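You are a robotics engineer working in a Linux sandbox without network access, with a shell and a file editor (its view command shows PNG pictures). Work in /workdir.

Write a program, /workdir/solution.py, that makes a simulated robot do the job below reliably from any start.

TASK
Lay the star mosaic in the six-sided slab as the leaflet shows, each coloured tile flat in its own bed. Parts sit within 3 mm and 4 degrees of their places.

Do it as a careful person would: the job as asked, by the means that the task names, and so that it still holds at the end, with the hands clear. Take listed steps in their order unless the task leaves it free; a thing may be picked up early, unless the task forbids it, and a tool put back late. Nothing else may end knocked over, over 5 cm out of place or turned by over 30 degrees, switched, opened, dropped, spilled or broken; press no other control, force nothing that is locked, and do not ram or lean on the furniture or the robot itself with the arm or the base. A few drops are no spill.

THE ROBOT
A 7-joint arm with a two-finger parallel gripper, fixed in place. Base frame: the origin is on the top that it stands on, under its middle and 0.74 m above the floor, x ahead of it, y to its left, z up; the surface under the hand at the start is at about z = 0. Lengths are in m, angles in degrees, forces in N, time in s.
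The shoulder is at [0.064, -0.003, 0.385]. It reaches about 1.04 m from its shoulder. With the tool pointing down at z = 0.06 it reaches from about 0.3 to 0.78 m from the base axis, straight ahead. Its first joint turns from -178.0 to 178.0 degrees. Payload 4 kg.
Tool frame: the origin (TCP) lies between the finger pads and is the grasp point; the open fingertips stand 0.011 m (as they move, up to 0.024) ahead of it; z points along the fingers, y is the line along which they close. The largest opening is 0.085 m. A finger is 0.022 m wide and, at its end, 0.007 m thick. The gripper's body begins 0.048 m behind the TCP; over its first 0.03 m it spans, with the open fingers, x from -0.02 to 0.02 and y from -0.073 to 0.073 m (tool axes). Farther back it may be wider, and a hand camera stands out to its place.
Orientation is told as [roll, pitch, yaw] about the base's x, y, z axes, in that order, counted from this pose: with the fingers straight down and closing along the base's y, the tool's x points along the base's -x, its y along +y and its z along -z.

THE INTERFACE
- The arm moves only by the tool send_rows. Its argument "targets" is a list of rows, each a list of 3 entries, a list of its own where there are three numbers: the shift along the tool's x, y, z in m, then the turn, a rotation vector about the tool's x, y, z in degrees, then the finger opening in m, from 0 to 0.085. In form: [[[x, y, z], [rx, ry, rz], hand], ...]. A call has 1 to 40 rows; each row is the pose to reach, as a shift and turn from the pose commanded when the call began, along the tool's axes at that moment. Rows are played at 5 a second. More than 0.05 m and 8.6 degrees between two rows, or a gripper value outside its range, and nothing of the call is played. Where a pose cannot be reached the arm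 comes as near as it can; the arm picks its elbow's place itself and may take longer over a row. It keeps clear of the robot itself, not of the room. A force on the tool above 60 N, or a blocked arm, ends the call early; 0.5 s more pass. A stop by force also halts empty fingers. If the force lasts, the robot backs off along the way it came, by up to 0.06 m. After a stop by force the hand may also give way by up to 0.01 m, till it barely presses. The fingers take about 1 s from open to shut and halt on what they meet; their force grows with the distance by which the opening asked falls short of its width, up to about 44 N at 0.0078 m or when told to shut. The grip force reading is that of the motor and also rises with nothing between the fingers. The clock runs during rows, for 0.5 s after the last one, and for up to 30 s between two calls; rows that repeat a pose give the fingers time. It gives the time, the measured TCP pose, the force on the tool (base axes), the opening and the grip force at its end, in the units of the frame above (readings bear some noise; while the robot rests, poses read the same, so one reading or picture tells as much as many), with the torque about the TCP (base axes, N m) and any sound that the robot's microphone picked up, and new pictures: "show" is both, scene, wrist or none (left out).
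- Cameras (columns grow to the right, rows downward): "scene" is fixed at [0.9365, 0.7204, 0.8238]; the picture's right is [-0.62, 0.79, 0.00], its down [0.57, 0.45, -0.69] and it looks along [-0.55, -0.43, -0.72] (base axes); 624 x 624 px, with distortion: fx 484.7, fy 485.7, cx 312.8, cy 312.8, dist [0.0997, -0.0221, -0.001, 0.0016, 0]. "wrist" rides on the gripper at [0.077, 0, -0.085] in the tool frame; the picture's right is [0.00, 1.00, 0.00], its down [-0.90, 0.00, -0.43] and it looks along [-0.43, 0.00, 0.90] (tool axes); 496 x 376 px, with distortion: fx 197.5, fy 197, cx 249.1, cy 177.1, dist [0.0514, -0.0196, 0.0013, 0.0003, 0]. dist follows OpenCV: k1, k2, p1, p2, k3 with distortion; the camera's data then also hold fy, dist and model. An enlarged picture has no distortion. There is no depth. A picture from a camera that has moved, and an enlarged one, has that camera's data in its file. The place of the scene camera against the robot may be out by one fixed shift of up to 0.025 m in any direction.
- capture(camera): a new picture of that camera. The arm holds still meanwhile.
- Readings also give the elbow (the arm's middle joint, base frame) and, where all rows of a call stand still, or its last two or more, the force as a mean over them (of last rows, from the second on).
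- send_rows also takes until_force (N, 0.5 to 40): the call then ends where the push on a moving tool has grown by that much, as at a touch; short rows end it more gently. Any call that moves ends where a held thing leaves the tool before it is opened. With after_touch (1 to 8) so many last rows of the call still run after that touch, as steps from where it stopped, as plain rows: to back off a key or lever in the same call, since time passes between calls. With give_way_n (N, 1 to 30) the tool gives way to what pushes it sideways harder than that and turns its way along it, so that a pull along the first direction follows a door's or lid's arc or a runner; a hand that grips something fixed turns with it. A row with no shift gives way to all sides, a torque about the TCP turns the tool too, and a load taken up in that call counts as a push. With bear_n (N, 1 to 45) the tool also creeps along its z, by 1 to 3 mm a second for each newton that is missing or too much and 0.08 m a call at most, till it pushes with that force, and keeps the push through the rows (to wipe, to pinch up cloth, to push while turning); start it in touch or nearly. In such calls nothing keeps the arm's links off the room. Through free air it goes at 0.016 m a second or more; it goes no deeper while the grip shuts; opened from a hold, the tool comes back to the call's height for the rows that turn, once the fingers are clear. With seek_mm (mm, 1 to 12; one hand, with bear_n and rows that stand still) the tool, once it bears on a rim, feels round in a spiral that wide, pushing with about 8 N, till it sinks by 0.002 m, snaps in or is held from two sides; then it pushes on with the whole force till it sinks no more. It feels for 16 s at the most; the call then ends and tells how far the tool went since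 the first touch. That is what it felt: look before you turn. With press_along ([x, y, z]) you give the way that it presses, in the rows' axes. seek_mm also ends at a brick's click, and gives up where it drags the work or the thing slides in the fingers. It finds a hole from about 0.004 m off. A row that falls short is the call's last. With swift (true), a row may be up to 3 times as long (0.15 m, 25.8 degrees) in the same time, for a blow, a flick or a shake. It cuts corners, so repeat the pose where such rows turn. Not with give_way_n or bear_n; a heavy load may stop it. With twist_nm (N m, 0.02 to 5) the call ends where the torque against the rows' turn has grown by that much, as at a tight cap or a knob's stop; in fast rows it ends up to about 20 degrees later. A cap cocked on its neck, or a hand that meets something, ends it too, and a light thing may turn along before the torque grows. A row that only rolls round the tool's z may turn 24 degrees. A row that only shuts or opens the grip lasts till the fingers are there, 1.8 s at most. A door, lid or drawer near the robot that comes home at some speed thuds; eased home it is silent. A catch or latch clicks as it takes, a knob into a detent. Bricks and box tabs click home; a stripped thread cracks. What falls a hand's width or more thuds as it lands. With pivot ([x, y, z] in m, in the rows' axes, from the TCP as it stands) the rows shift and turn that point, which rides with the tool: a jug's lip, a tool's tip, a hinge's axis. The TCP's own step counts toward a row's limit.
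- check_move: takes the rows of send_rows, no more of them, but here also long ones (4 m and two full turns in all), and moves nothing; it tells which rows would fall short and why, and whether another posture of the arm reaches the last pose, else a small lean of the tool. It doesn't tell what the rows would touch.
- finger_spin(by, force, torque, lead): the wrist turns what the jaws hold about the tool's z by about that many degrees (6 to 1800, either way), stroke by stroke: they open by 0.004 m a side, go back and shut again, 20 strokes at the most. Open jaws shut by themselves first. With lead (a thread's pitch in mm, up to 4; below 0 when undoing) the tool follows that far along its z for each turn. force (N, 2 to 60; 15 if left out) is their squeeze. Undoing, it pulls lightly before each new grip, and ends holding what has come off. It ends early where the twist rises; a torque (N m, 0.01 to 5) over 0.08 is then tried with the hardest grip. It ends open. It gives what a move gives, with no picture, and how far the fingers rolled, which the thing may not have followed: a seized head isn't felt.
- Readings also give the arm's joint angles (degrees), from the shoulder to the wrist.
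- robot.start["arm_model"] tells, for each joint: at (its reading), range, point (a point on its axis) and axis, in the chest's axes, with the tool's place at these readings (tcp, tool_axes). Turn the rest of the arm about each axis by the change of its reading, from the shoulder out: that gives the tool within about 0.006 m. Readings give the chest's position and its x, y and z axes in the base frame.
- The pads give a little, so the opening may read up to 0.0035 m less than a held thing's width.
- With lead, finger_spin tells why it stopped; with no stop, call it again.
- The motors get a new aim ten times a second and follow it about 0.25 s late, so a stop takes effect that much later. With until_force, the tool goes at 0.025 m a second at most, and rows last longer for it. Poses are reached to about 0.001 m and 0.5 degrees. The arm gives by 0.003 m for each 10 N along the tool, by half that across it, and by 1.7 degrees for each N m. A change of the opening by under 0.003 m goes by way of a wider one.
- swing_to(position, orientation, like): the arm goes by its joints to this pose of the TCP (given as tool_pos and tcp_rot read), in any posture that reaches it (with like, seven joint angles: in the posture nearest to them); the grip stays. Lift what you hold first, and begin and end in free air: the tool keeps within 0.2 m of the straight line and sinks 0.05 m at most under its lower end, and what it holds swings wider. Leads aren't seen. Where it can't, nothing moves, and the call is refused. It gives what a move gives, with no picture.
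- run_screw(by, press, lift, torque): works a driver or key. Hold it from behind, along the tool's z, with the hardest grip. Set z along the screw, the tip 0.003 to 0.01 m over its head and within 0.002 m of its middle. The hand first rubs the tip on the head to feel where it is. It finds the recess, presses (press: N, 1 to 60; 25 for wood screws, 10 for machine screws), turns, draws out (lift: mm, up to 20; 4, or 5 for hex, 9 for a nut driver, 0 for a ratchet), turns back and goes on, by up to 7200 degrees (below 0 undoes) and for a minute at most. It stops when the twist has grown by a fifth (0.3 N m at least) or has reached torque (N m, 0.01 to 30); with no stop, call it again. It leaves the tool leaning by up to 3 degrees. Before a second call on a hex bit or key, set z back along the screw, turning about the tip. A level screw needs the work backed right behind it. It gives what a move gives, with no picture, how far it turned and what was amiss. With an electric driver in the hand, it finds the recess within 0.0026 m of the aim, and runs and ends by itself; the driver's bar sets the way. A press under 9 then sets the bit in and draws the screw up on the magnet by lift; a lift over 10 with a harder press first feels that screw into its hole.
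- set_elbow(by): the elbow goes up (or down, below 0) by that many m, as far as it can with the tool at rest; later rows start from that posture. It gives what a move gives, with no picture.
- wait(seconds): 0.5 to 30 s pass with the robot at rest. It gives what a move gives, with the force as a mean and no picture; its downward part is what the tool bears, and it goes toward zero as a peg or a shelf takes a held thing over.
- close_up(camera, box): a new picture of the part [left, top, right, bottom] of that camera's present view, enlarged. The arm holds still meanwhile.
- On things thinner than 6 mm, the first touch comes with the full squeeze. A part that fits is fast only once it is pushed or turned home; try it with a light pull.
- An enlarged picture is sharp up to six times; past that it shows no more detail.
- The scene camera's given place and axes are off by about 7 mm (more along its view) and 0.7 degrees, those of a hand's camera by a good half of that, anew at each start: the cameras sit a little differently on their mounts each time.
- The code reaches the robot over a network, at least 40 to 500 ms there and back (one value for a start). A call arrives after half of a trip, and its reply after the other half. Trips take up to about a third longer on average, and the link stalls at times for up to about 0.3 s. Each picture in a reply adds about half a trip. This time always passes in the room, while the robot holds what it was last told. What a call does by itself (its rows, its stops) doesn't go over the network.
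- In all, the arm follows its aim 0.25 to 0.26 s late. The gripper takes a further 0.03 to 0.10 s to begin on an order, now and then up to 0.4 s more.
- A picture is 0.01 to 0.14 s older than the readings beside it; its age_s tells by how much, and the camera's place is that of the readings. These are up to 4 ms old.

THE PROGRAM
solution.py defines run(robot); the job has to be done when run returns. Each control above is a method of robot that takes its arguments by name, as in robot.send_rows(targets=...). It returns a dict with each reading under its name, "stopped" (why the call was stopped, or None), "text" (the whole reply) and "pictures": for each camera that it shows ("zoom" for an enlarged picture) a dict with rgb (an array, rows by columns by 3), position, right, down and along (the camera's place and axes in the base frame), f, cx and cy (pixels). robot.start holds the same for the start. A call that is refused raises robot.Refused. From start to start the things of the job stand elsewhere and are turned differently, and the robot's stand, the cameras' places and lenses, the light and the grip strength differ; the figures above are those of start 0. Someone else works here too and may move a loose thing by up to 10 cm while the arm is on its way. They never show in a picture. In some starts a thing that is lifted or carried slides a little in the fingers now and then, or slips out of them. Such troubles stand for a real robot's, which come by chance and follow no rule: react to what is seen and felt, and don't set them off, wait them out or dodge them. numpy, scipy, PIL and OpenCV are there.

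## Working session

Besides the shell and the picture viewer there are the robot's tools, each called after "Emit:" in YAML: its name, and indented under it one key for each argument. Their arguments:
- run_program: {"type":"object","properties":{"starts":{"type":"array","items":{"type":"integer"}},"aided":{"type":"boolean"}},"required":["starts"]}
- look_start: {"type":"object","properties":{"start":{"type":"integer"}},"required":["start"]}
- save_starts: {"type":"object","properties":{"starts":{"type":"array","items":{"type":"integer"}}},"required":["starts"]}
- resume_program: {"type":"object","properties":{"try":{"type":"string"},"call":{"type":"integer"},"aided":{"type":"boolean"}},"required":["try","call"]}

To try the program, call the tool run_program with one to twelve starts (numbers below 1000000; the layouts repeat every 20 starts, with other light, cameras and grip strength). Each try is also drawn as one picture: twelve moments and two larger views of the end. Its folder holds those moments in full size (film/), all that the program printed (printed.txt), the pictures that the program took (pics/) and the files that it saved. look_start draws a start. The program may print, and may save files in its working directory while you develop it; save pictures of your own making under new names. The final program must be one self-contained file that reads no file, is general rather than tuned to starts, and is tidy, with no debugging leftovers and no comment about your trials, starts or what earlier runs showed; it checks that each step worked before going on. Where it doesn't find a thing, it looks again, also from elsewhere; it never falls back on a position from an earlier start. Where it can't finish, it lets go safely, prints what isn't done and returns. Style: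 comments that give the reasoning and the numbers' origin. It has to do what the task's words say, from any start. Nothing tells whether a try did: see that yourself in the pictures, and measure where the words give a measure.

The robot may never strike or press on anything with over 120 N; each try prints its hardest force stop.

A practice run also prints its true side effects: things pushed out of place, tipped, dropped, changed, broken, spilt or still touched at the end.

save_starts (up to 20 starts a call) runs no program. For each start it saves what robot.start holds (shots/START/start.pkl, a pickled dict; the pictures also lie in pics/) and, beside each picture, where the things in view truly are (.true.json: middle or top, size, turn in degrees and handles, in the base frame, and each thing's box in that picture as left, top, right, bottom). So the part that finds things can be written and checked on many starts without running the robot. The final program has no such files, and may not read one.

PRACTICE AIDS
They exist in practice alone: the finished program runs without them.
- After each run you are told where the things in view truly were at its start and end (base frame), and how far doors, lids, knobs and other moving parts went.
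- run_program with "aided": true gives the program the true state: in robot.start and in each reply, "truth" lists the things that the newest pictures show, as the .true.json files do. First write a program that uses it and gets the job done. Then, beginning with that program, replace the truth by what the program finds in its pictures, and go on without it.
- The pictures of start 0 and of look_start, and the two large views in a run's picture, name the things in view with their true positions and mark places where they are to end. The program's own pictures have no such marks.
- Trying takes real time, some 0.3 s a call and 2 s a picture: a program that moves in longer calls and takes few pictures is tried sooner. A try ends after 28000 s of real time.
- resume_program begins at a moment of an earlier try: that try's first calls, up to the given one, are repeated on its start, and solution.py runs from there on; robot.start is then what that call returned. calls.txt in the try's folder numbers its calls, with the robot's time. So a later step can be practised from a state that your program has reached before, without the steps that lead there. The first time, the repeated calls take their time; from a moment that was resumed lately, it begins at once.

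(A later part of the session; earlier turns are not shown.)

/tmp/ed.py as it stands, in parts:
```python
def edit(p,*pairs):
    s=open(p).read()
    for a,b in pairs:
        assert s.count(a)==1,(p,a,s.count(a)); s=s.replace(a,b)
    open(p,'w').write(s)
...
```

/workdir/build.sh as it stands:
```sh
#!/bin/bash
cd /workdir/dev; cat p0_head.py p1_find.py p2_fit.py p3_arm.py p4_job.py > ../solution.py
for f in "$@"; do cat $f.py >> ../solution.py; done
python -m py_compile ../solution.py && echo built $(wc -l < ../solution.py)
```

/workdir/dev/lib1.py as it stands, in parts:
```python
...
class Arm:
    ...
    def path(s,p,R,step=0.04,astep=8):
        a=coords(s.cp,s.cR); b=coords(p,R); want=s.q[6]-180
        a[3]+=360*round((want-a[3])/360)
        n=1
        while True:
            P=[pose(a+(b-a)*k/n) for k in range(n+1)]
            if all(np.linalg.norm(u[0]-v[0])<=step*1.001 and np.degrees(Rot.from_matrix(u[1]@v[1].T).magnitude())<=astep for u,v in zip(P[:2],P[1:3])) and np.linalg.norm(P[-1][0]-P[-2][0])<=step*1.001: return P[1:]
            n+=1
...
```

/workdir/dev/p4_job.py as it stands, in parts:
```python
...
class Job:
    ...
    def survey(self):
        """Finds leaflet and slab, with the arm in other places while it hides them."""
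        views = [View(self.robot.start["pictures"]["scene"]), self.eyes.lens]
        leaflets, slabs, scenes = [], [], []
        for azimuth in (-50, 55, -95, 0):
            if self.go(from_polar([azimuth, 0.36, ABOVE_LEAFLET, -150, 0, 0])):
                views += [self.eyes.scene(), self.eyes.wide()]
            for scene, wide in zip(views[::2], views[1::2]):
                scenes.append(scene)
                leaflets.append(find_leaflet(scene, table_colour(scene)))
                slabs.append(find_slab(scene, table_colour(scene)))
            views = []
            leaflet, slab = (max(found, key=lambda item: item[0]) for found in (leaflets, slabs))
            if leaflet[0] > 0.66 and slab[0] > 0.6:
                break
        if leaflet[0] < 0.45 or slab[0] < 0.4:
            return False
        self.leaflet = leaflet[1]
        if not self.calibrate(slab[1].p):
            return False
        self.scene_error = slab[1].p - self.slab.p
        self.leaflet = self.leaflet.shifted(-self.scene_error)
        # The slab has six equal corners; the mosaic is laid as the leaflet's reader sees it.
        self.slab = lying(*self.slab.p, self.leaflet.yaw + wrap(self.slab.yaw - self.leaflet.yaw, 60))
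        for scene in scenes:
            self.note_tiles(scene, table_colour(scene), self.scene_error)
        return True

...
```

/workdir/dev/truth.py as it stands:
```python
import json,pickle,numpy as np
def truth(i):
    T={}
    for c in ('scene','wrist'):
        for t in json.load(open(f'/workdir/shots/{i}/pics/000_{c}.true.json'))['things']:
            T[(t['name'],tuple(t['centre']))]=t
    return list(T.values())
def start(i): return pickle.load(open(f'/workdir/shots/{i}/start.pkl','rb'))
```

```bash
cd /workdir && sed -n 278,365p dev/p4_job.py; cat dev/devtail.py; cat dev/load.py; cat /tmp/ed.py
```

```text
        return (MOSAIC_TOP if crowded else SLAB_HEIGHT) + FINGER_ROOM

    def release_poses(self, angle, held):
        """Tool poses in reach that let a tile, held like this, go level over the bed."""
        bed, poses = bed_pose(self.slab, angle), []
        for flip in (0, 180):
            pose = bed * lying(0, 0, 0, flip) * held.inverse()
            drop = max(0.0003, self.finger_floor(angle) - lowest_point(pose, TILE_WIDTH))
            pose = pose.shifted(drop * UP)
            if (drop < LONGEST_DROP and pose.tilt < 27 and in_reach(pose)
                    and self.leaflet_room([pose]) > 0.02):
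                poses.append(pose)
        return poses

    def hand_fits(self, pose, tile, opening, others):
        """Whether the hand clears leaflet, table, slab and these other tiles, open and shut."""
        balls = np.concatenate([hand_shape(opening), hand_shape(opening - 0.016)])
        points, radii = pose.apply(balls[:, :3]), balls[:, 3]
        gaps = [prism_gap(points, self.slab, (30, 90, 150), SLAB_RADIUS * np.sqrt(3) / 2, SLAB_HEIGHT)]
        gaps += [prism_gap(points, other, (60, 120), TILE_WIDTH / 2, TILE_HEIGHT / 2)
                 for other in others if flat_distance(other.p, tile.p) > 0.025]
        return ((np.min([points[:, 2], *gaps], 0) - radii * 1.3).min() > 0.0005
                and self.leaflet_room([pose, backed_off(pose, LOOK_BACK)], opening) > 0.02)

    def grasps(self, tile, angle, uses):
        """Ways to take the tile for one of these uses, best first.

        To be laid it is held just as the bed allows. A tile at the edge of reach
        is gripped any way that works, set down nearer and taken again.
        """
        depth = 0.005 if self.finger_floor(angle) > MOSAIC_TOP else 0.008
        options = [(abs(pitch), side, pitch, depth + abs(pitch) * 1e-4, LAY)
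                   for side in (60, 120) for pitch in range(-20, 21, 5)]
        options += [(0, side, -45, 0.011, TURN) for side in (60, 120)]
        options += [(40 + abs(pitch) / 2 + 25 * (side == 0) + 2000 * (0.01 - deep), side, pitch, deep, MOVE)
                    for side in (60, 120, 0) for pitch in range(-60, 61, 10) for deep in (0.01, 0.006, 0.003)]
        ranked = []
        for cost, side, pitch, deep, use in options:
            grip = grip_on(side, pitch, deep)
            if use not in uses or use == LAY and not self.release_poses(angle, grip.inverse()):
                continue
            for flip in (0, 180):
                pose = tile * lying(0, 0, 0, flip) * grip
                if in_reach(pose) and in_reach(backed_off(pose, LOOK_BACK)) and not any(
                        flat_distance(pose.p, old.p) < 0.015 and pose.angle_to(old) < 8 for old in self.failed):
                    travel = abs(to_polar(pose)[3] - self.arm.spin) / 40
                    ranked.append((cost + travel, Grasp(pose, side, use)))
        ranked.sort(key=lambda item: item[0])
        # Sightings are rough and some are false, so in the end the fingers feel their way.
        for others in ([s.pose for s in self.sightings], []):
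            for _, grasp in ranked:
                if self.hand_fits(grasp.pose, tile, approach_opening(grasp), others + self.laid_tiles()):
                    yield grasp

    def fit_lying(self, fit, rough):
        """(Share of edges that agree, pose) of a tile that lies on whatever is at this place."""
        on_slab = flat_distance(rough.p, self.slab.p) < SLAB_RADIUS + 0.02
        supports = (BED_FLOOR, SLAB_HEIGHT, MOSAIC_TOP) if on_slab else (0.0, BOARD_HEIGHT)
        levels = [support + TILE_HEIGHT / 2 for support in supports]
        # A tile that rests on the edge of a board leans by 7 to 20 degrees.
        middle = fit.at_height(rough, np.mean(levels)).p
        guesses = [rough] + [Pose(middle, turn(ring(13, hinge)) @ yawed(rough.yaw)) for hinge in range(0, 360, 60)]
        share, tile = fit.best(guesses, levels)
        return share, tile.shifted(max(TILE_HEIGHT / 2 - tile.p[2], 0) * UP)

    def measure_tile(self, colour, rough, face_up):
        """The tile's exact pose from a close look, or None if it is not there."""
        fit = TileFit(self.eyes.zoom(rough.p, 0.05), colour, self.eyes.grey, face_up=face_up)
        share, tile = self.fit_lying(fit, rough)
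        return tile if share > GOOD_TILE_FIT else None

    def inspect(self, colour, rough):
        """Sees from above which way up a tile is; gives its pose and what may be done with it."""
        if not self.view_from_above(rough.p, 0.16):
            return rough, (MOVE,)
        fit = TileFit(self.eyes.zoom(rough.p, 0.055), colour, self.eyes.grey)
        share, tile = self.fit_lying(fit, rough)
        if share < 0.85:
            # On its side a tile shows its top wall, 11 mm to one side of its middle.
            on_edge = [lying(*rough.p[:2], TILE_WIDTH / 2, rough.yaw + yaw)
                       * Pose([shift * np.sign(slope), 0, 0], turn([90, 0, 0]) @ yawed(slope))
                       for yaw in (0, -15, 15) for slope in (-30, 30) for shift in (0, -0.008)]
            share, tile = best_of([(share, tile)] + [fit.fit(guess) for guess in on_edge])
        if share < GOOD_TILE_FIT:
            return rough, (MOVE,)
        if tile.tilt > 60:
            self.topple(tile)
            return tile, ()


# ---- development logging
import pickle, time as _time, traceback
_out = open('out.txt', 'w', buffering=1); _depth = [0]; _job = [None]; _truth = {}; _npic = [0]; _pics = []
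def _log(*a): _out.write('  ' * _depth[0] + ' '.join(map(str, a)) + '\n')
def _f(x):
    if isinstance(x, Pose): return '<%.1f %.1f %.1f y%.1f t%.1f>' % (*(x.p * 1000), x.yaw, x.tilt)
    if isinstance(x, (float, np.floating)): return '%.3f' % x
    if isinstance(x, np.ndarray): return str(x.round(3))
    if isinstance(x, (tuple, list)): return '(' + ','.join(map(_f, x[:4])) + ')'
    if isinstance(x, (str, int, bool, np.bool_)) or x is None: return str(x)
    return '.'
def _near(p):
    T = [t for t in _truth.get('now') or [] if t['name'].endswith(('tile', 'slab'))]
    if not T: return ''
    t = min(T, key=lambda t: np.linalg.norm(np.array(t['centre']) - p.p))
    return '[err %s y%.1f tilt%s %s]' % (((p.p - t['centre']) * 1000).round(1), wrap(p.yaw - t['yaw'], 60), t['tilt'], t['name'][:6])
def _wrap(owner, name, before=False, args=True, extra=None):
    fn = getattr(owner, name) if owner else globals()[name]
    def w(*a, **k):
        if before: _log(name, *([_f(x) for x in a[1:]] if args else []), '@%.0f' % _job[0].arm.reply['time'])
        _depth[0] += 1
        try: r = fn(*a, **k)
        finally: _depth[0] -= 1
        _log('=' if before else name, *([_f(x) for x in a[1:]] if args and not before else []), '->', _f(r), extra(a, r) if extra else '')
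        return r
    if owner: setattr(owner, name, w)
    else: globals()[name] = w
for n in 'survey calibrate fill take close_on lay set_down seated square_up find_slab_again inspect topple'.split(): _wrap(Job, n, True)
_wrap(Job, 'go', args=False, extra=lambda a, r: '%s j%s sunk%.2f' % (to_polar(a[1]).round(2).tolist(), np.round(a[0].arm.reply['joint angles']).astype(int).tolist(), sum(elbow_circle(a[0].arm.pose)[:2])[2] - a[0].arm.reply['elbow'][2]))
_wrap(Job, 'measure_held', args=False, extra=lambda a, r: _f(a[0].held))
_wrap(Job, 'note_tiles', args=False, extra=lambda a, r: '#%d n=%d' % (_npic[0], len(r)))
_f0 = _f
def _f(x): return '%s%.2f(%.0f,%.0f)' % (x.colour[0], x.score, *x.pose.p[:2] * 1000) if isinstance(x, Sighting) else _f0(x)
_wrap(TileFit, 'best', args=False, extra=lambda a, r: '#%d ' % _npic[0] + _near(r[1]))
_wrap(None, 'fit_slab', args=False, extra=lambda a, r: '#%d ' % _npic[0] + _near(r[1]))
_wrap(None, 'calibrate', args=False, extra=lambda a, r: '%s %s' % (Rotation.from_matrix(r[1].R).as_rotvec(degrees=True).round(2), _near(r[2])))
_wrap(None, 'find_leaflet', args=False); _wrap(None, 'find_slab', args=False)
_fit = TileFit.fit
def _fit2(self, *a, **k):
    r = _fit(self, *a, **k)
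    if self.floor > 0:
        bed = min((bed_pose(_job[0].slab, x) for x in range(0, 360, 30)), key=lambda b: flat_distance(b.p, r[1].p))
        _log('seatfit %.2f' % r[0], _f(a[0].inverse() * r[1]), '#%d' % _npic[0], _near(r[1]))
    return r
TileFit.fit = _fit2
_wrap(Arm, 'feel', args=False, extra=lambda a, r: 'err %s F%s' % (((a[0].pose.p - a[1].p) * 1000).round(1), a[0].reply['force']))
_wrap(Arm, 'right_wrist', extra=lambda a, r: np.round(a[0].reply['joint angles']))
_wrap(None, 'shows_its_back', args=False, extra=lambda a, r: _near(a[1]))
_wrap(Arm, 'grip', extra=lambda a, r: a[0].gap)
class _Robot:
    def __init__(self, r): self.r, self.start, self.Refused = r, r.start, r.Refused
    def __getattr__(self, n):
        def call(**k):
            r = getattr(self.r, n)(**k)
            if r.get('pictures'):
                _npic[0] += 1; _truth['now'] = r.get('truth'); j = _job[0]
                pic = dict(list(r['pictures'].values())[0]); pic['rgb'] = cv2.imencode('.png', np.asarray(pic['rgb'], np.uint8))[1]
                pickle.dump(dict(n=_npic[0], pic=pic, truth=r.get('truth'), tool=(j.arm.pose.p, j.arm.pose.R), gap=j.arm.gap, mount=(j.eyes.mount.p, j.eyes.mount.R), campos=j.arm.pose.apply(j.eyes.stated.p), grey=j.eyes.grey, laid=dict(j.laid), slab=j.slab and (j.slab.p, j.slab.R), held=j.held and (j.held.p, j.held.R)), _pk); _pk.flush()
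            if n == 'set_elbow': _log('ELBOW', k, np.round(r['joint angles']).astype(int), r['time'] - _job[0].arm.reply['time'])
            if r.get('stopped'): _log('STOPPED', r['stopped'][:70], r.get('force'))
            if n == 'check_move' and 'short' in r['text']: _log('CHECK', r['text'][:140].replace('\n', ' '))
            elif n == 'send_rows':
                for line in r['text'].split('\n'):
                    if any(w in line for w in ('sound', 'short', 'heard')): _log('NOTE', line[:160])
            return r
        return call
_pk = open('log.pkl', 'wb')
_init = Job.__init__
def _init2(self, r): _job[0] = self; _init(self, r)
Job.__init__ = _init2
_run = run
def run(robot):
    t0 = _time.time(); c0 = _time.process_time()
    try: _run(_Robot(robot))
    except Exception: _log(traceback.format_exc()); print(traceback.format_exc()[-900:])
    print('sim time %.0f real %.0f cpu %.0f pictures %d' % (_job[0].arm.reply['time'], _time.time() - t0, _time.process_time() - c0, _npic[0]))
import sys,time,pickle,glob; sys.path.insert(0,'/workdir/dev')
from truth import *; from sheet import sheet
for f in ('p0_head','p1_find','p2_fit','p3_arm','p4_job'): exec(open(f'/workdir/dev/{f}.py').read())
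np.set_printoptions(suppress=True,linewidth=200)
def draw(view,marks,pose):
    im=view.rgb.astype(np.uint8).copy()
    for m in marks:
        for p,q,w in zip(view.project(pose.apply(m.points)),m.found,m.weights):
            if abs(p).max()<2000:
                cv2.circle(im,tuple((p*16).astype(int)),20,(0,255,0) if w>0.2 else (255,0,255),-1,cv2.LINE_AA,4)
                if abs(q).max()<2000: cv2.line(im,tuple((p*16).astype(int)),tuple((q*16).astype(int)),(255,0,0),1,cv2.LINE_AA,4)
    return im
def calib_log(L,n=None):
    W=[l for l in L if l['tag']=='wide']
    V=[View(l['pic']) for l in L if l['tag']=='slab'][:n]
    g=table_colour(View(W[0]['pic'])) if W else table_colour(V[0])
    ts=[t for l in L for t in (l['truth'] or []) if 'slab' in t['name']][0]; c=np.array(ts['centre'])
    S=[]
    for v in V:
        sc,s=find_slab(v,g,low=c-0.2,high=c+0.2); s=lying(*s.p,ts['yaw']+wrap(s.yaw-ts['yaw'],60)); q,s=fit_slab(v,g,s,0.008,freedom=[9,9,9,.3,.3,9]); S.append(s)
    q,mount,slab=calibrate(V,g,S)
    return V,g,q,mount,slab,ts
def loadlog(run):
    f=open(glob.glob(f'/workdir/runs/{run}*/log.pkl')[0],'rb'); D={}
    while True:
        try: l=pickle.load(f)
        except EOFError: return D
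        D[l['n']]=l
def V(l,mount=True):
    p=dict(l['pic']); p['rgb']=cv2.imdecode(p['rgb'],1)
    if mount and 'campos' in l: p['position']=l['campos']
    return View(p,Pose(*l['mount']) if mount else None)
def pics(run,ns,cols=3,w=496,h=376):
    D=loadlog(run); sheet([V(D[n]).rgb.astype(np.uint8) for n in ns],'/workdir/view/a.png',cols,w,h)

class _O: pass
def mock(D, n, scenes=(1,)):
    """A Job without robot, in the state of picture n."""
    l=D[n]; j=Job.__new__(Job); a=Arm.__new__(Arm); j.arm=a; a.pose=Pose(*l['tool']); a.reply={'opening':l['gap']}
    j.slab=Pose(*l['slab']); j.held=l['held'] and Pose(*l['held']); j.laid=l['laid']; j.sightings=[]; j.failed=[]
    S=[V(D[k],False) for k in scenes]
    j.scene_error=find_slab(S[0],table_colour(S[0]))[1].p-j.slab.p
    j.leaflet=find_leaflet(S[0],table_colour(S[0]))[1].shifted(-j.scene_error)
    for s in S: j.note_tiles(s,table_colour(s),j.scene_error)
    j.eyes=_O(); j.eyes.scene=lambda: V(l,False); j.eyes.grey=l['grey']
    return j

def edit(p,*pairs):
    s=open(p).read()
    for a,b in pairs:
        assert s.count(a)==1,(p,a,s.count(a)); s=s.replace(a,b)
    open(p,'w').write(s)
def between(p,a,b,new):
    s=open(p).read(); i=s.index(a); j=s.index(b,i); open(p,'w').write(s[:i]+new+s[j:])
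```

```bash
cd /workdir && cat dev/p1_find.py
```

```text
# ------------------------------------------------------------------ pictures
class View:
    """A picture and its camera; mount corrects the camera's stated pose."""

    def __init__(self, picture, mount=None):
        self.rgb = np.asarray(picture["rgb"], np.float32)
        axes = np.array([picture["right"], picture["down"], picture["along"]], float).T
        self.stated = Pose(picture["position"], Rotation.from_matrix(axes).as_matrix())
        self.pose = self.stated if mount is None else self.stated * mount
        self.f = np.array([picture["f"], picture.get("fy", picture["f"])], float)
        self.centre = np.array([picture["cx"], picture["cy"]], float)
        self.dist = np.array(picture.get("dist", np.zeros(5)), float)
        self.covered = np.zeros(self.rgb.shape[:2], np.uint8)

    def project(self, points, pose=None):
        """Pixels of points; those behind or far beside the camera go off the picture."""
        pose = self.pose if pose is None else pose
        q = (np.asarray(points) - pose.p) @ pose.R
        depth = np.maximum(q[..., 2], 1e-3)
        x, y = q[..., 0] / depth, q[..., 1] / depth
        r2 = x * x + y * y
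        k1, k2, p1, p2, k3 = self.dist
        radial = 1 + r2 * (k1 + r2 * (k2 + r2 * k3))
        pixels = np.stack([x * radial + 2 * p1 * x * y + p2 * (r2 + 2 * x * x),
                           y * radial + p1 * (r2 + 2 * y * y) + 2 * p2 * x * y], -1)
        return np.where((r2 < 3.0)[..., None], pixels * self.f + self.centre, -1e4)

    def cover(self, solids):
        """Marks the parts of the picture that these convex solids hide."""
        for corners in solids:
            pixels = self.project(corners)
            pixels = pixels[pixels[:, 0] > -1e4]
            if len(pixels) > 2:
                cv2.fillConvexPoly(self.covered, cv2.convexHull(pixels.astype(np.int32)), 1)
        return self

    def shows(self, pixels, border=0):
        rows, columns = self.covered.shape
        u, v = np.round(pixels[..., 0]).astype(int), np.round(pixels[..., 1]).astype(int)
        return ((u >= border) & (u < columns - border) & (v >= border) & (v < rows - border)
                & (self.covered[v.clip(0, rows - 1), u.clip(0, columns - 1)] == 0))

    def pixel_size(self, point):
        return np.linalg.norm(point - self.pose.p) / self.f[0]


def sample(image, pixels):
    """Values of an image at a 2-D array of pixel places; 0 outside it."""
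    pixels = pixels.astype(np.float32)
    return cv2.remap(image, pixels[..., 0], pixels[..., 1], cv2.INTER_LINEAR)


def blur(image, sigma):
    return cv2.GaussianBlur(image, (0, 0), sigma) if sigma > 0.3 else image


def ramp(x, zero, one):
    """0 at zero, 1 at one, straight between them and level beyond."""
    return np.clip((x - zero) / (one - zero), 0, 1).astype(np.float32)


class Plan:
    """A picture redrawn as from straight above, for things at height z."""

    def __init__(self, view, z, cell, low=(-0.25, -0.85), high=(1.05, 0.95)):
        self.cell, self.low = cell, np.array(low[:2], float)
        x, y = np.meshgrid(np.arange(low[0], high[0], cell), np.arange(low[1], high[1], cell))
        self.points = np.stack([x, y, np.full(x.shape, z)], -1)
        pixels = np.concatenate([view.project(part).astype(np.float32)
                                 for part in np.array_split(self.points, 1 + x.size // 20000)])
        middle = self.points[x.shape[0] // 2, x.shape[1] // 2]
        self.rgb = sample(blur(view.rgb, 0.4 * cell / view.pixel_size(middle)), pixels)
        self.seen = view.shows(pixels)

    def stencil(self, outline, yaw, reach):
        """Mask of a turned outline, as a filter kernel that reaches so far."""
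        n = int(np.ceil(reach / self.cell))
        corners = (outline @ yawed(yaw).T)[:, :2] / self.cell + n
        mask = np.zeros((2 * n + 1, 2 * n + 1), np.uint8)
        cv2.fillPoly(mask, [np.round(corners * 16).astype(np.int32)], 255, cv2.LINE_AA, 4)
        return mask.astype(np.float32) / 255


def mean_under(image, kernel):
    return cv2.filter2D(image, -1, kernel / kernel.sum(), borderType=cv2.BORDER_CONSTANT)


def table_colour(view):
    """The grey table's colour, as the commonest dull and fairly bright colour.

    It serves as the white balance, since cast and brightness vary.
    """
    plan = Plan(view, 0.0, 0.005, (0.1, -0.45), (0.75, 0.7))
    rgb = plan.rgb[plan.seen]
    top = rgb.max(-1)
    grey = rgb[(rgb.min(-1) > 0.72 * top) & (top > 0.35 * np.percentile(top, 90)) & (rgb[:, 2] > 0.95 * rgb[:, 0])]
    return np.median(grey, axis=0) if len(grey) > 100 else np.full(3, 150, np.float32)


def colour_maps(rgb, grey):
    """For each pixel, how well (0 to 1) it suits each tile colour and the ground.

    Against the table as grey, the hues are: red 0, boards 32, yellow 44, teal
    176, blue 229. Tiles are saturated 0.5 to 0.85, boards 0.4 to 0.5, and white
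    tiles 0.1, at 1.4 or more times the table's brightness.
    """
    hue, saturation, value = cv2.split(cv2.cvtColor((rgb / grey).astype(np.float32),
                                                    cv2.COLOR_RGB2HSV))

    def near(middle, width):
        return ramp(np.abs(wrap(hue - middle)), width + 6, width)

    lit = ramp(value, 0.15, 0.3)
    dull = ramp(saturation, 0.28, 0.2)
    maps = {"red": near(-4, 12) * ramp(saturation, 0.25, 0.45) * lit,
            "yellow": near(50, 12) * ramp(saturation + (hue - 40) / 60, 0.5, 0.65) * lit,
            "blue": near(230, 18) * ramp(saturation, 0.22, 0.4) * lit,
            "teal": near(176, 16) * ramp(saturation, 0.22, 0.4) * lit}
    table = ramp(saturation, 0.2, 0.12) * ramp(value, 0.45, 0.6) * ramp(value, 1.4, 1.25)
    board = near(32, 7) * ramp(saturation, 0.2, 0.3) * ramp(saturation, 0.65, 0.56)
    maps.update(table=table, board=board * ramp(value, 0.7, 0.9), dull=dull, value=value)
    return maps


def find_tiles(view, grey, cell=0.003, z=0.016, **window):
    """Tiles in a picture, best first, as (score, colour, rough pose, on ground).

    A tile is a rhombus full of one colour with a band around it that is not.
    The band starts 6 mm out, since a slanting view also shows the tile's sides.
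    """
    plan = Plan(view, z, cell, **window)
    maps = colour_maps(plan.rgb, grey)
    # Light falls off over the table, so white is judged against the table nearby.
    small = cv2.resize(np.dstack([maps["table"] * maps["value"], maps["table"]]), None,
                       fx=0.2, fy=0.2, interpolation=cv2.INTER_AREA)
    small = cv2.resize(blur(small, 0.05 / (5 * cell)), plan.seen.shape[::-1])
    level = (small[..., 0] + 0.02) / (small[..., 1] + 0.02)
    maps["white"] = maps["dull"] * ramp(maps["value"] / level, 1.1, 1.3)
    ground = np.maximum(maps["table"], maps["board"])
    yaws = np.arange(0, 180, 10)
    cores = [plan.stencil(tile_outline(-0.002), yaw, 0.052) for yaw in yaws]
    bands = [plan.stencil(tile_outline(0.016), yaw, 0.052)
             - plan.stencil(tile_outline(0.006), yaw, 0.052) for yaw in yaws]
    small, large, slack = (2 * round(size / cell) + 1 for size in (0.014, 0.05, 0.007))
    patch_size = (len(cores[0]) + slack - 1,) * 2
    found = []
    for colour in COLOURS:
        own = maps[colour]
        # The glaze mirrors the lamps: a white patch on a coloured tile counts in part.
        glazed = own if colour == "white" else np.maximum(own, 0.5 * maps["white"])
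        blobs = cv2.blur(blur(glazed, 0.005 / cell), (small, small)) - cv2.blur(own, (large, large))
        blobs *= cv2.blur(own, (small, small)) > 0.15
        peaks = (blobs > 0.25) & (blobs >= cv2.dilate(blobs, np.ones((small, small), np.uint8)))
        for row, column in np.argwhere(peaks)[np.argsort(-blobs[peaks])[:25]]:
            middle = (float(column), float(row))
            inner, outer, floor = (cv2.getRectSubPix(m, patch_size, middle) for m in (glazed, own, ground))
            scores = np.array([cv2.matchTemplate(inner, core / core.sum(), cv2.TM_CCORR)
                               - 1.5 * cv2.matchTemplate(outer, band / band.sum(), cv2.TM_CCORR)
                               for core, band in zip(cores, bands)])
            k, j, i = np.unravel_index(scores.argmax(), scores.shape)
            if scores[k, j, i] > 0.45:
                x, y = plan.low + cell * (np.array([column + i, row + j]) - slack // 2)
                grounded = cv2.matchTemplate(floor, bands[k] / bands[k].sum(), cv2.TM_CCORR)[j, i]
                found.append((float(scores[k, j, i]), colour,
                              lying(x, y, z - TILE_HEIGHT / 2, yaws[k]), grounded > 0.5))
    found.sort(key=lambda tile: -tile[0])
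    kept = []
    for tile in found:
        if all(flat_distance(tile[2].p, other[2].p) > 0.03 for other in kept):
            kept.append(tile)
    return kept


def shifted_sum(image, offsets, pad):
    """Sum of a padded image over these offsets (columns, rows), for every place."""
    rows, columns = image.shape[0] - 2 * pad, image.shape[1] - 2 * pad
    total = np.zeros((rows, columns), np.float32)
    for i, j in np.round(offsets).astype(int) + pad:
        total += image[j:j + rows, i:i + columns]
    return total


def brassiness(rgb):
    """Excess of red over blue in a white-balanced picture."""
    return ((rgb[..., 0] - rgb[..., 2]) / (rgb[..., 0] + rgb[..., 2] + 0.2)).astype(np.float32)


def dividers():
    """The two ends of each brass divider's ridge, in the slab's axes."""
    return [(ring(BED_SIDE, angle, SLAB_HEIGHT), end) for angle in range(0, 360, 60)
            for end in (UP * SLAB_HEIGHT,
                        *ring(BED_SIDE * np.sqrt(3), [angle - 30, angle + 30], SLAB_HEIGHT))]


def points_along(a, b, spacing):
    count = max(1, round(np.linalg.norm(b - a) / spacing))
    return a + np.outer((np.arange(count) + 0.5) / count, b - a)


def find_slab(view, grey, **window):
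    """The slab as (score, rough pose): six edges, darker inside, round a brass star.

    Steps and thin lines are used instead of shades, which the arm's shadow spoils.
    """
    cell, pad = 0.003, 42
    plan = Plan(view, SLAB_HEIGHT, cell, **window)
    rgb = plan.rgb / grey
    seen = cv2.erode(plan.seen.astype(np.float32), np.ones((7, 7), np.uint8))
    shade = blur(np.log(rgb.mean(-1) + 0.15).astype(np.float32), 1.0)
    slope_y, slope_x = np.gradient(shade)
    dull = ramp(np.ptp(rgb, axis=-1) / (rgb.max(-1) + 0.05), 0.35, 0.2)
    brass = brassiness(rgb)
    lines = np.pad(blur(ramp(brass - cv2.medianBlur(brass, 5), 0.0, 0.05), 0.8) * seen, pad)
    star = np.concatenate([points_along(a, b, 0.01)[1:-1] for a, b in dividers()])
    best = (-1.0, None)
    for yaw in range(0, 60, 3):
        score = shifted_sum(lines, (star @ yawed(yaw).T)[:, :2] / cell, pad) / len(star)
        for angle in range(yaw, yaw + 360, 60):
            x, y, _ = ring(1.0, angle + 30)
            rise = slope_x * x + slope_y * y - 2 * np.abs(slope_y * x - slope_x * y)
            side = points_along(*ring(SLAB_RADIUS, [angle, angle + 60]), 0.012)[:, :2] / cell
            score += shifted_sum(np.pad(ramp(rise, 0.0, 0.03) * seen, pad), side, pad) / (6 * len(side))
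            score += (shifted_sum(np.pad(dull, pad), 0.92 * side, pad) / len(side) - 1) / 12
        row, column = np.unravel_index(score.argmax(), score.shape)
        if score[row, column] > best[0]:
            best = (float(score[row, column]), lying(*plan.points[row, column, :2], 0.0, yaw))
    return best


def find_leaflet(view, grey):
    """The leaflet as (score, pose): middle of its lower edge, x along the print.

    It is known by its two rows of four dark drawings on a leaning white sheet;
    the score is the correlation of that pattern with the picture.
    """
    across = np.linspace(-0.202, 0.202, 17)
    shares = np.array([0.04, 0.2, 0.36, 0.44, 0.52, 0.633, 0.76, 0.86])
    # Brightness of the drawings against the paper, in the two rows that cross them.
    pattern = np.ones((len(shares), len(across)))
    for row, shades in ((1, (0.6, 0.6, 0.4, 0.4)), (5, (0.35, 0.6, 0.6, 0.6))):
        for panel, shade in enumerate(shades):
            pattern[row, 4 * panel + 1:4 * panel + 4] = shade
    pattern = (pattern - pattern.mean()) / pattern.std()
    cell, pad = 0.008, 40
    plans = [Plan(view, share * LEAFLET_HEIGHT, cell) for share in shares]
    layers = [np.pad(np.where(plan.seen, (plan.rgb / grey).mean(-1), 0.85).astype(np.float32), pad,
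                     constant_values=0.85) for plan in plans]
    rows, columns = plans[0].seen.shape
    best = (-1.0, None)
    for yaw in range(0, 360, 4):
        total, squares, match = np.zeros((3, rows, columns), np.float32)
        for layer, share, weights in zip(layers, shares, pattern):
            offsets = np.outer(across, yawed(yaw)[:2, 0]) + share * LEAFLET_SETBACK * yawed(yaw)[:2, 1]
            for (i, j), weight in zip(np.round(offsets / cell).astype(int) + pad, weights):
                part = layer[j:j + rows, i:i + columns]
                total += part
                squares += part * part
                match += np.float32(weight) * part
        mean = total / pattern.size
        spread = np.sqrt(np.maximum(squares / pattern.size - mean ** 2, 0) + 0.07 ** 2)
        score = match / pattern.size / spread * (mean > 0.65)
        row, column = np.unravel_index(score.argmax(), score.shape)
        if score[row, column] > best[0]:
            best = (float(score[row, column]), lying(*plans[0].points[row, column, :2], 0.0, yaw))
    return best
```

```bash
cd /workdir && cat dev/p2_fit.py; ls; ls runs 2>/dev/null
```

```text
# ------------------------------------------------------ fitting shapes to edges
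class Marks:
    """Points on a model's edges and where one picture shows those edges."""

    def __init__(self, view, image, pose, points, tangents, outwards, reach, kind, span=0.002):
        """Searches up to reach (m) across each edge, averaging span (m) along it.

        kind is "step" for any change of colour, "fall" for a drop of the image
        going outward, and "line" for the middle of a bright stripe.
        """
        self.view, self.points = view, points
        placed = pose.apply(points)
        pixels = view.project(placed)
        along = view.project(placed + span * tangents @ pose.R.T) - pixels
        normals = along[:, ::-1] * [1, -1] / (np.linalg.norm(along, axis=1, keepdims=True) + 1e-9)
        out = view.project(placed + 0.001 * outwards @ pose.R.T) - pixels
        self.normals = normals * np.where((normals * out).sum(1) < 0, -1, 1)[:, None]
        self.scale = np.linalg.norm(placed - view.pose.p, axis=1) / view.f[0]
        limit = max(reach / self.scale.mean(), 1.5)
        step = max(0.5, limit / 16)
        offsets = step * np.arange(-round(limit / step) - 3, round(limit / step) + 4)
        grid = (pixels[:, None, None] + offsets[None, :, None, None] * self.normals[:, None, None]
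                + np.linspace(-1, 1, 7)[None, None, :, None] * along[:, None, None])
        profile = sample(image, grid.reshape(len(points), -1, 2))
        profile = profile.reshape(*grid.shape[:3], -1).mean(2)
        slope = (profile[:, 4:] - profile[:, :-4])
        if kind == "line":
            wide = max(1, round(0.001 / self.scale.mean() / step))
            strength = cv2.GaussianBlur(profile[..., 0], (6 * wide + 1, 1), wide)[:, 2:-2]
            strength = strength - strength.min(1, keepdims=True)
        else:
            strength = np.linalg.norm(slope, axis=2) if kind == "step" else -slope[..., 0]
        offsets = offsets[2:-2]
        left, middle, right = strength[:, :-2], strength[:, 1:-1], strength[:, 2:]
        merit = middle * (middle >= left) * (middle > right) * np.exp(-0.7 * (offsets[1:-1] / limit) ** 2)
        k = merit.argmax(1)
        a, b, c = (part[np.arange(len(points)), k] for part in (left, middle, right))
        shift = offsets[k + 1] + step * np.clip(0.5 * (a - c) / np.minimum(a - 2 * b + c, -1e-9), -0.5, 0.5)
        self.found = pixels + shift[:, None] * self.normals
        self.visible = view.shows(pixels, 2) & view.shows(self.found, 2)
        self.strength = b * (merit.max(1) > 0)
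        self.worth = self.weights = np.ones(len(points))

    def weigh(self, faint, clear, worth=1.0):
        self.worth = self.visible * worth
        self.weights = ramp(self.strength, faint, clear) * self.worth
        return self

    def misses(self, pose, camera=None):
        """How far (m) each model point lies from its edge, for these poses."""
        pixels = self.view.project(pose.apply(self.points), camera)
        return ((pixels - self.found) * self.normals).sum(1) * self.scale

    def agreement(self, pose):
        """Worth of the points with an edge within 0.5 mm or a pixel, and of all in view."""
        close = np.abs(self.misses(pose)) < np.maximum(0.0005, self.scale)
        return np.array([self.worth[close & (self.weights > 0.2 * self.worth)].sum(), self.worth.sum()])


def robust_fit(misses, size, scale, stiffness):
    """Gauss-Newton steps from zero with Cauchy weights, so stray edges count little.

    misses(x) gives residuals and their weights; stiffness pulls each x to zero.
    """
    x = np.zeros(size)
    for _ in range(4):
        residuals, weights = misses(x)
        jacobian = np.array([misses(x + 1e-2 * unit)[0] - residuals for unit in np.eye(size)]).T / 1e-2
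        weights = weights / (1 + (residuals / scale) ** 2) / scale ** 2
        normal = jacobian.T @ (weights[:, None] * jacobian) + np.diag(stiffness)
        x -= np.linalg.solve(normal, jacobian.T @ (weights * residuals) + stiffness * x)
    return x


def nudged(pose, x):
    """The pose shifted by x[:3] mm and turned by x[3:] degrees, in its own axes."""
    return pose * Pose(x[:3] / 1000, turn(x[3:6]))


# How far a fit may well move a pose, in mm and degrees: any way, or only on a level.
FREE = np.array([9, 9, 9, 9, 9, 9])
FLAT = np.array([9, 9, 1e-3, 1e-3, 1e-3, 9])


def refit(pose, marks, scale, freedom):
    """The pose that best suits the marks; freedom is the likely change in mm and degrees."""
    weights = np.concatenate([m.weights for m in marks])

    def misses(x):
        trial = nudged(pose, x)
        return np.concatenate([m.misses(trial) for m in marks]), weights

    return nudged(pose, robust_fit(misses, 6, scale, 1 / np.square(freedom)))


def tile_edges(face_up):
    """Points on a tile's edges: rows of place, direction and the normals of both faces."""
    profile = TILE_PROFILE if face_up else [(-z, inset) for z, inset in TILE_PROFILE[::-1]]
    rings = np.array([tile_outline(-inset) + z * UP for z, inset in profile])
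    walls = np.cross(np.roll(rings, -1, 1)[:-1] - rings[:-1], rings[1:] - rings[:-1])
    walls /= np.linalg.norm(walls, axis=-1, keepdims=True)
    normals = np.concatenate([np.tile(-UP, (1, 6, 1)), walls, np.tile(UP, (1, 6, 1))])
    edges = []
    for k in range(6):
        edges += [(rings[j, k], rings[j, (k + 1) % 6], normals[j, k], normals[j + 1, k]) for j in range(4)]
        edges.append((rings[1, k], rings[2, k], normals[2, k - 1], normals[2, k]))
    return np.array([(point, (b - a) / np.linalg.norm(b - a), first, second)
                     for a, b, first, second in edges for point in points_along(a, b, 0.0045)])


TILE_EDGES = {face_up: tile_edges(face_up) for face_up in (True, False)}


def tile_image(view, colour, grey):
    """An image that is high on a tile of this colour and lower around it."""
    rgb = blur(view.rgb, 1.0) / grey
    red, green, blue = cv2.split(rgb)
    if colour == "white":
        return np.log(rgb.min(-1) + 0.15).astype(np.float32)
    excess = {"yellow": 0.25 * red + 0.75 * green - blue, "red": red - 1.3 * green + 0.3 * blue,
              "blue": blue - (red + green) / 2, "teal": (green + blue) / 2 - red}[colour]
    return (excess / (rgb.max(-1) + 0.25)).astype(np.float32)


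class TileFit:
    """Fits a tile's pose to an enlarged picture; edges below floor are hidden."""

    def __init__(self, view, colour, grey, floor=-1.0, face_up=True):
        self.view, self.floor, self.face_up = view, floor, face_up
        self.own = tile_image(view, colour, grey)
        # On a log scale an edge is as strong in shadow as in light.
        self.logs = np.log(blur(view.rgb, 0.8) + 25)
        # The sides of a white tile may be as grey as the table; then its top is what stands out.
        self.guides = ("outline", "top") if colour == "white" else ("outline",)

    def marks(self, pose, reach, guide=None):
        """Marks on all edges in sight, or for a rough search on the guiding ones."""
        points, tangents, lower, upper = TILE_EDGES[self.face_up].transpose(1, 0, 2)
        sight = pose.inverse().apply(self.view.pose.p) - points
        sight /= np.linalg.norm(sight, axis=1, keepdims=True)
        facing = np.array([(lower * sight).sum(1), (upper * sight).sum(1)])
        outline = (facing.min(0) < 0) & (facing.max(0) > 0)
        # The wall's upper edge shows within the outline too, unless it is seen at a glance.
        crease = (np.abs(lower[:, 2]) < 0.1) & (upper[:, 2] > 0.1) & (facing.min(0) > 0.1)
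        top = crease | (outline & (upper[:, 2] > 0.1))
        chosen = {"outline": outline, "top": top, None: outline | crease}[guide]
        outwards = np.where(outline[:, None], lower + upper, lower - upper)
        outwards -= sight * (outwards * sight).sum(1, keepdims=True)
        image, kind = (self.own, "fall") if guide else (self.logs, "step")
        marks = Marks(self.view, image, pose, points[chosen], tangents[chosen], outwards[chosen], reach, kind)
        marks.visible &= pose.apply(marks.points)[:, 2] > self.floor
        return marks.weigh(0.01, 0.06) if guide else marks.weigh(0.015, 0.08, np.where(outline[chosen], 1, 0.3))

    def fit(self, guess, reach=0.006, freedom=FREE):
        """(Share of the edges in view that agree, pose), starting from a pose up to reach off.

        Height and tilt show only faintly, so they are let loose as the search narrows.
        """
        results = []
        for guide in self.guides:
            pose = guess
            for search, loose in ((0.006, 1), (0.004, 2), (0.0025, 4), (0.0015, 8),
                                  (0.001, 8), (0.0007, 8), (0.0006, 8)):
                if search <= reach:
                    marks = self.marks(pose, search, guide if search > 0.001 else None)
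                    pose = refit(pose, [marks], search / 3, np.minimum(freedom, [9, 9, loose, loose, loose, 9]))
            agreeing, in_view = marks.agreement(pose)
            results.append((agreeing / max(in_view, 24), pose))
        return best_of(results)

    def at_height(self, pose, z):
        """The pose laid level and slid along the line of sight to this height."""
        sight = pose.p - self.view.pose.p
        return lying(*(pose.p + sight * (z - pose.p[2]) / sight[2]), pose.yaw)

    def best(self, guesses, levels):
        """The best fit: level at one of the likely heights, unless a free one is clearly better.

        A known height is more exact than what the picture alone tells.
        """
        level = best_of([self.fit(self.at_height(guesses[0], z), freedom=FLAT) for z in levels])
        free = (0.0, None)
        for guess in [level[1]] + guesses:
            if max(level[0], free[0]) < 0.92:
                free = best_of([free, self.fit(guess)])
        return free if free[0] > level[0] + 0.1 else level


def shows_its_back(view, tile):
    """Whether a view from above shows the wide chamfer's inner edge round most of the tile.

    The change of shade 2.2 mm inside the outline is set against that further in.
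    It is under 0.007 on a face, and from 0.03 (white) upward on a back.
    """
    outline, logs, excess = tile_outline(), np.log(view.rgb + 25), []
    for k in (1, 2, 4, 5):
        a, b = outline[k], outline[(k + 1) % 6]
        inward = np.outer(np.arange(0.0014, 0.0046, 0.0001), np.cross(UP, b - a) / np.linalg.norm(b - a))
        grid = np.linspace(a, b, 80)[10:-10, None] + inward + UP * TILE_HEIGHT / 2
        profiles = sample(logs, view.project(tile.apply(grid))).reshape(4, 15, -1, 3).mean(1)
        change = np.linalg.norm(profiles[:, 6:] - profiles[:, :-6], axis=2)
        excess += list(change[:, :11].max(1) - change[:, -11:].max(1))
    return np.percentile(excess, 25) > 0.018


DIVIDER = np.array([[-0.0015, BED_FLOOR], [-0.0015, 0.0165], [0, SLAB_HEIGHT],
                    [0.0015, 0.0165], [0.0015, BED_FLOOR]])     # cross-section of a brass strip


def slab_marks(view, grey, slab, reach, among_tiles=False):
    """Marks on the slab's outer edge and on the middle of its brass dividers."""
    eye = slab.inverse().apply(view.pose.p)
    rim, brass = [], []
    for angle in range(0, 360, 60):
        a, b = ring(SLAB_RADIUS, [angle, angle + 60], SLAB_HEIGHT)
        tangent, outward = (b - a) / SLAB_RADIUS, ring(1.0, angle + 30)
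        # Where the outer wall is only just in view, its two edges run together.
        if not 0 < (eye - a) @ outward < 0.12 * eye[2]:
            rim += [(*point, *tangent, *outward) for point in points_along(a, b, 0.008)]
    for a, b in dividers():
        tangent = (b - a) / BED_SIDE
        across = np.cross(tangent, UP)
        # Seen aslant, the strip's wall shows too and shifts the middle of the stripe.
        slant = (eye - a) @ across / (eye[2] - SLAB_HEIGHT)
        seen = DIVIDER[:, 0] + (SLAB_HEIGHT - DIVIDER[:, 1]) * slant
        shift = across * (seen.min() + seen.max()) / 2
        brass += [(*(point + shift), *tangent, *across) for point in points_along(a, b, 0.007)[1:-1]]
    rgb = blur(view.rgb, 0.8) / grey
    stripes = brassiness(rgb)
    if among_tiles:
        # Red and yellow tiles are as warm as brass; the gleam on a ridge is what is also narrow.
        width = 2 * round(0.002 / view.pixel_size(slab.p)) + 1
        stripes = cv2.morphologyEx((rgb[..., 0] - rgb[..., 2]).astype(np.float32), cv2.MORPH_TOPHAT,
                                   np.ones((width, width), np.uint8))
    marks = []
    for rows, image, kind, faint, clear in ((rim, np.log(rgb + 0.15), "step", 0.015, 0.1),
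                                            (brass, stripes, "line", 0.02, 0.1)):
        rows = np.array(rows)
        search = max(reach, 0.003) if kind == "line" else reach
        marks.append(Marks(view, image.astype(np.float32), slab, rows[:, :3], rows[:, 3:6],
                           rows[:, 6:], search, kind, 0.003).weigh(faint, clear))
    return marks


def fit_slab(view, grey, slab, reach, freedom=FLAT, among_tiles=False):
    """(Share of the edges in view that agree, pose) of the slab."""
    for search in (0.012, 0.008, 0.005, 0.003, 0.0015, 0.001):
        if search <= reach:
            marks = slab_marks(view, grey, slab, search, among_tiles)
            slab = refit(slab, marks, search / 3, freedom)
    agreeing, in_view = sum(m.agreement(slab) for m in marks)
    return agreeing / max(in_view, 40), slab


def calibrate(views, grey, slabs):
    """The hand camera's error on its mount, from views of the slab with the hand turned.

    The error turns with the hand while the slab stays put, which tells them
    apart. slabs holds the slab's apparent pose in each view. Gives the share of
    edges that agree, the mount correction and the slab's pose.
    """
    mount, poses = Pose([0, 0, 0]), slabs
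    slab = lying(*slabs[0].p[:2], 0.0, slabs[0].yaw)
    for search, scale in ((0.003, 0.004), (0.003, 0.001), (0.0015, 0.0005), (0.001, 0.0003)):
        marks = [m for view, pose in zip(views, poses) for m in slab_marks(view, grey, pose, search)]
        weights = np.concatenate([m.weights for m in marks])

        def unpack(x):
            return nudged(mount, x[:6]), nudged(slab, np.array([x[6], x[7], 0, 0, 0, x[8]]))

        def misses(x):
            trial_mount, trial_slab = unpack(x)
            return np.concatenate([m.misses(trial_slab, m.view.stated * trial_mount) for m in marks]), weights

        mount, slab = unpack(robust_fit(misses, 9, scale, 1 / np.square([9, 9, 9, 0.3, 0.3, 0.3, 30, 30, 10])))
        poses = [slab] * len(views)
        for view in views:
            view.pose = view.stated * mount
    agreeing, in_view = sum(m.agreement(slab) for m in marks)
    return agreeing / max(in_view, 1), mount, slab


__pycache__
build.sh
dev
pics
runs
shots
solution.py
start0
view
002_start8
003_start8
004_start8
005_start5
006_start17
006_start6
006_start7
007_start1
008_start3
009_start12
009_start3
009_start7
010_start100
010_start102
010_start104
010_start105
010_start109
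010_start110
010_start113
010_start114
```

```bash
cd /workdir && python - <<'E'
import sys; sys.path.insert(0,'/tmp')
from ed import *
edit('dev/p4_job.py',("if leaflet[0] < 0.45 or slab[0] < 0.4:","if leaflet[0] < 0.57 or slab[0] < 0.4:"))
E
./build.sh devtail; ls runs/007_start1; nproc
```

```text
built 1688
calls.txt
film
film.png
log.pkl
out.txt
pics
printed.txt
solution.py
2
```

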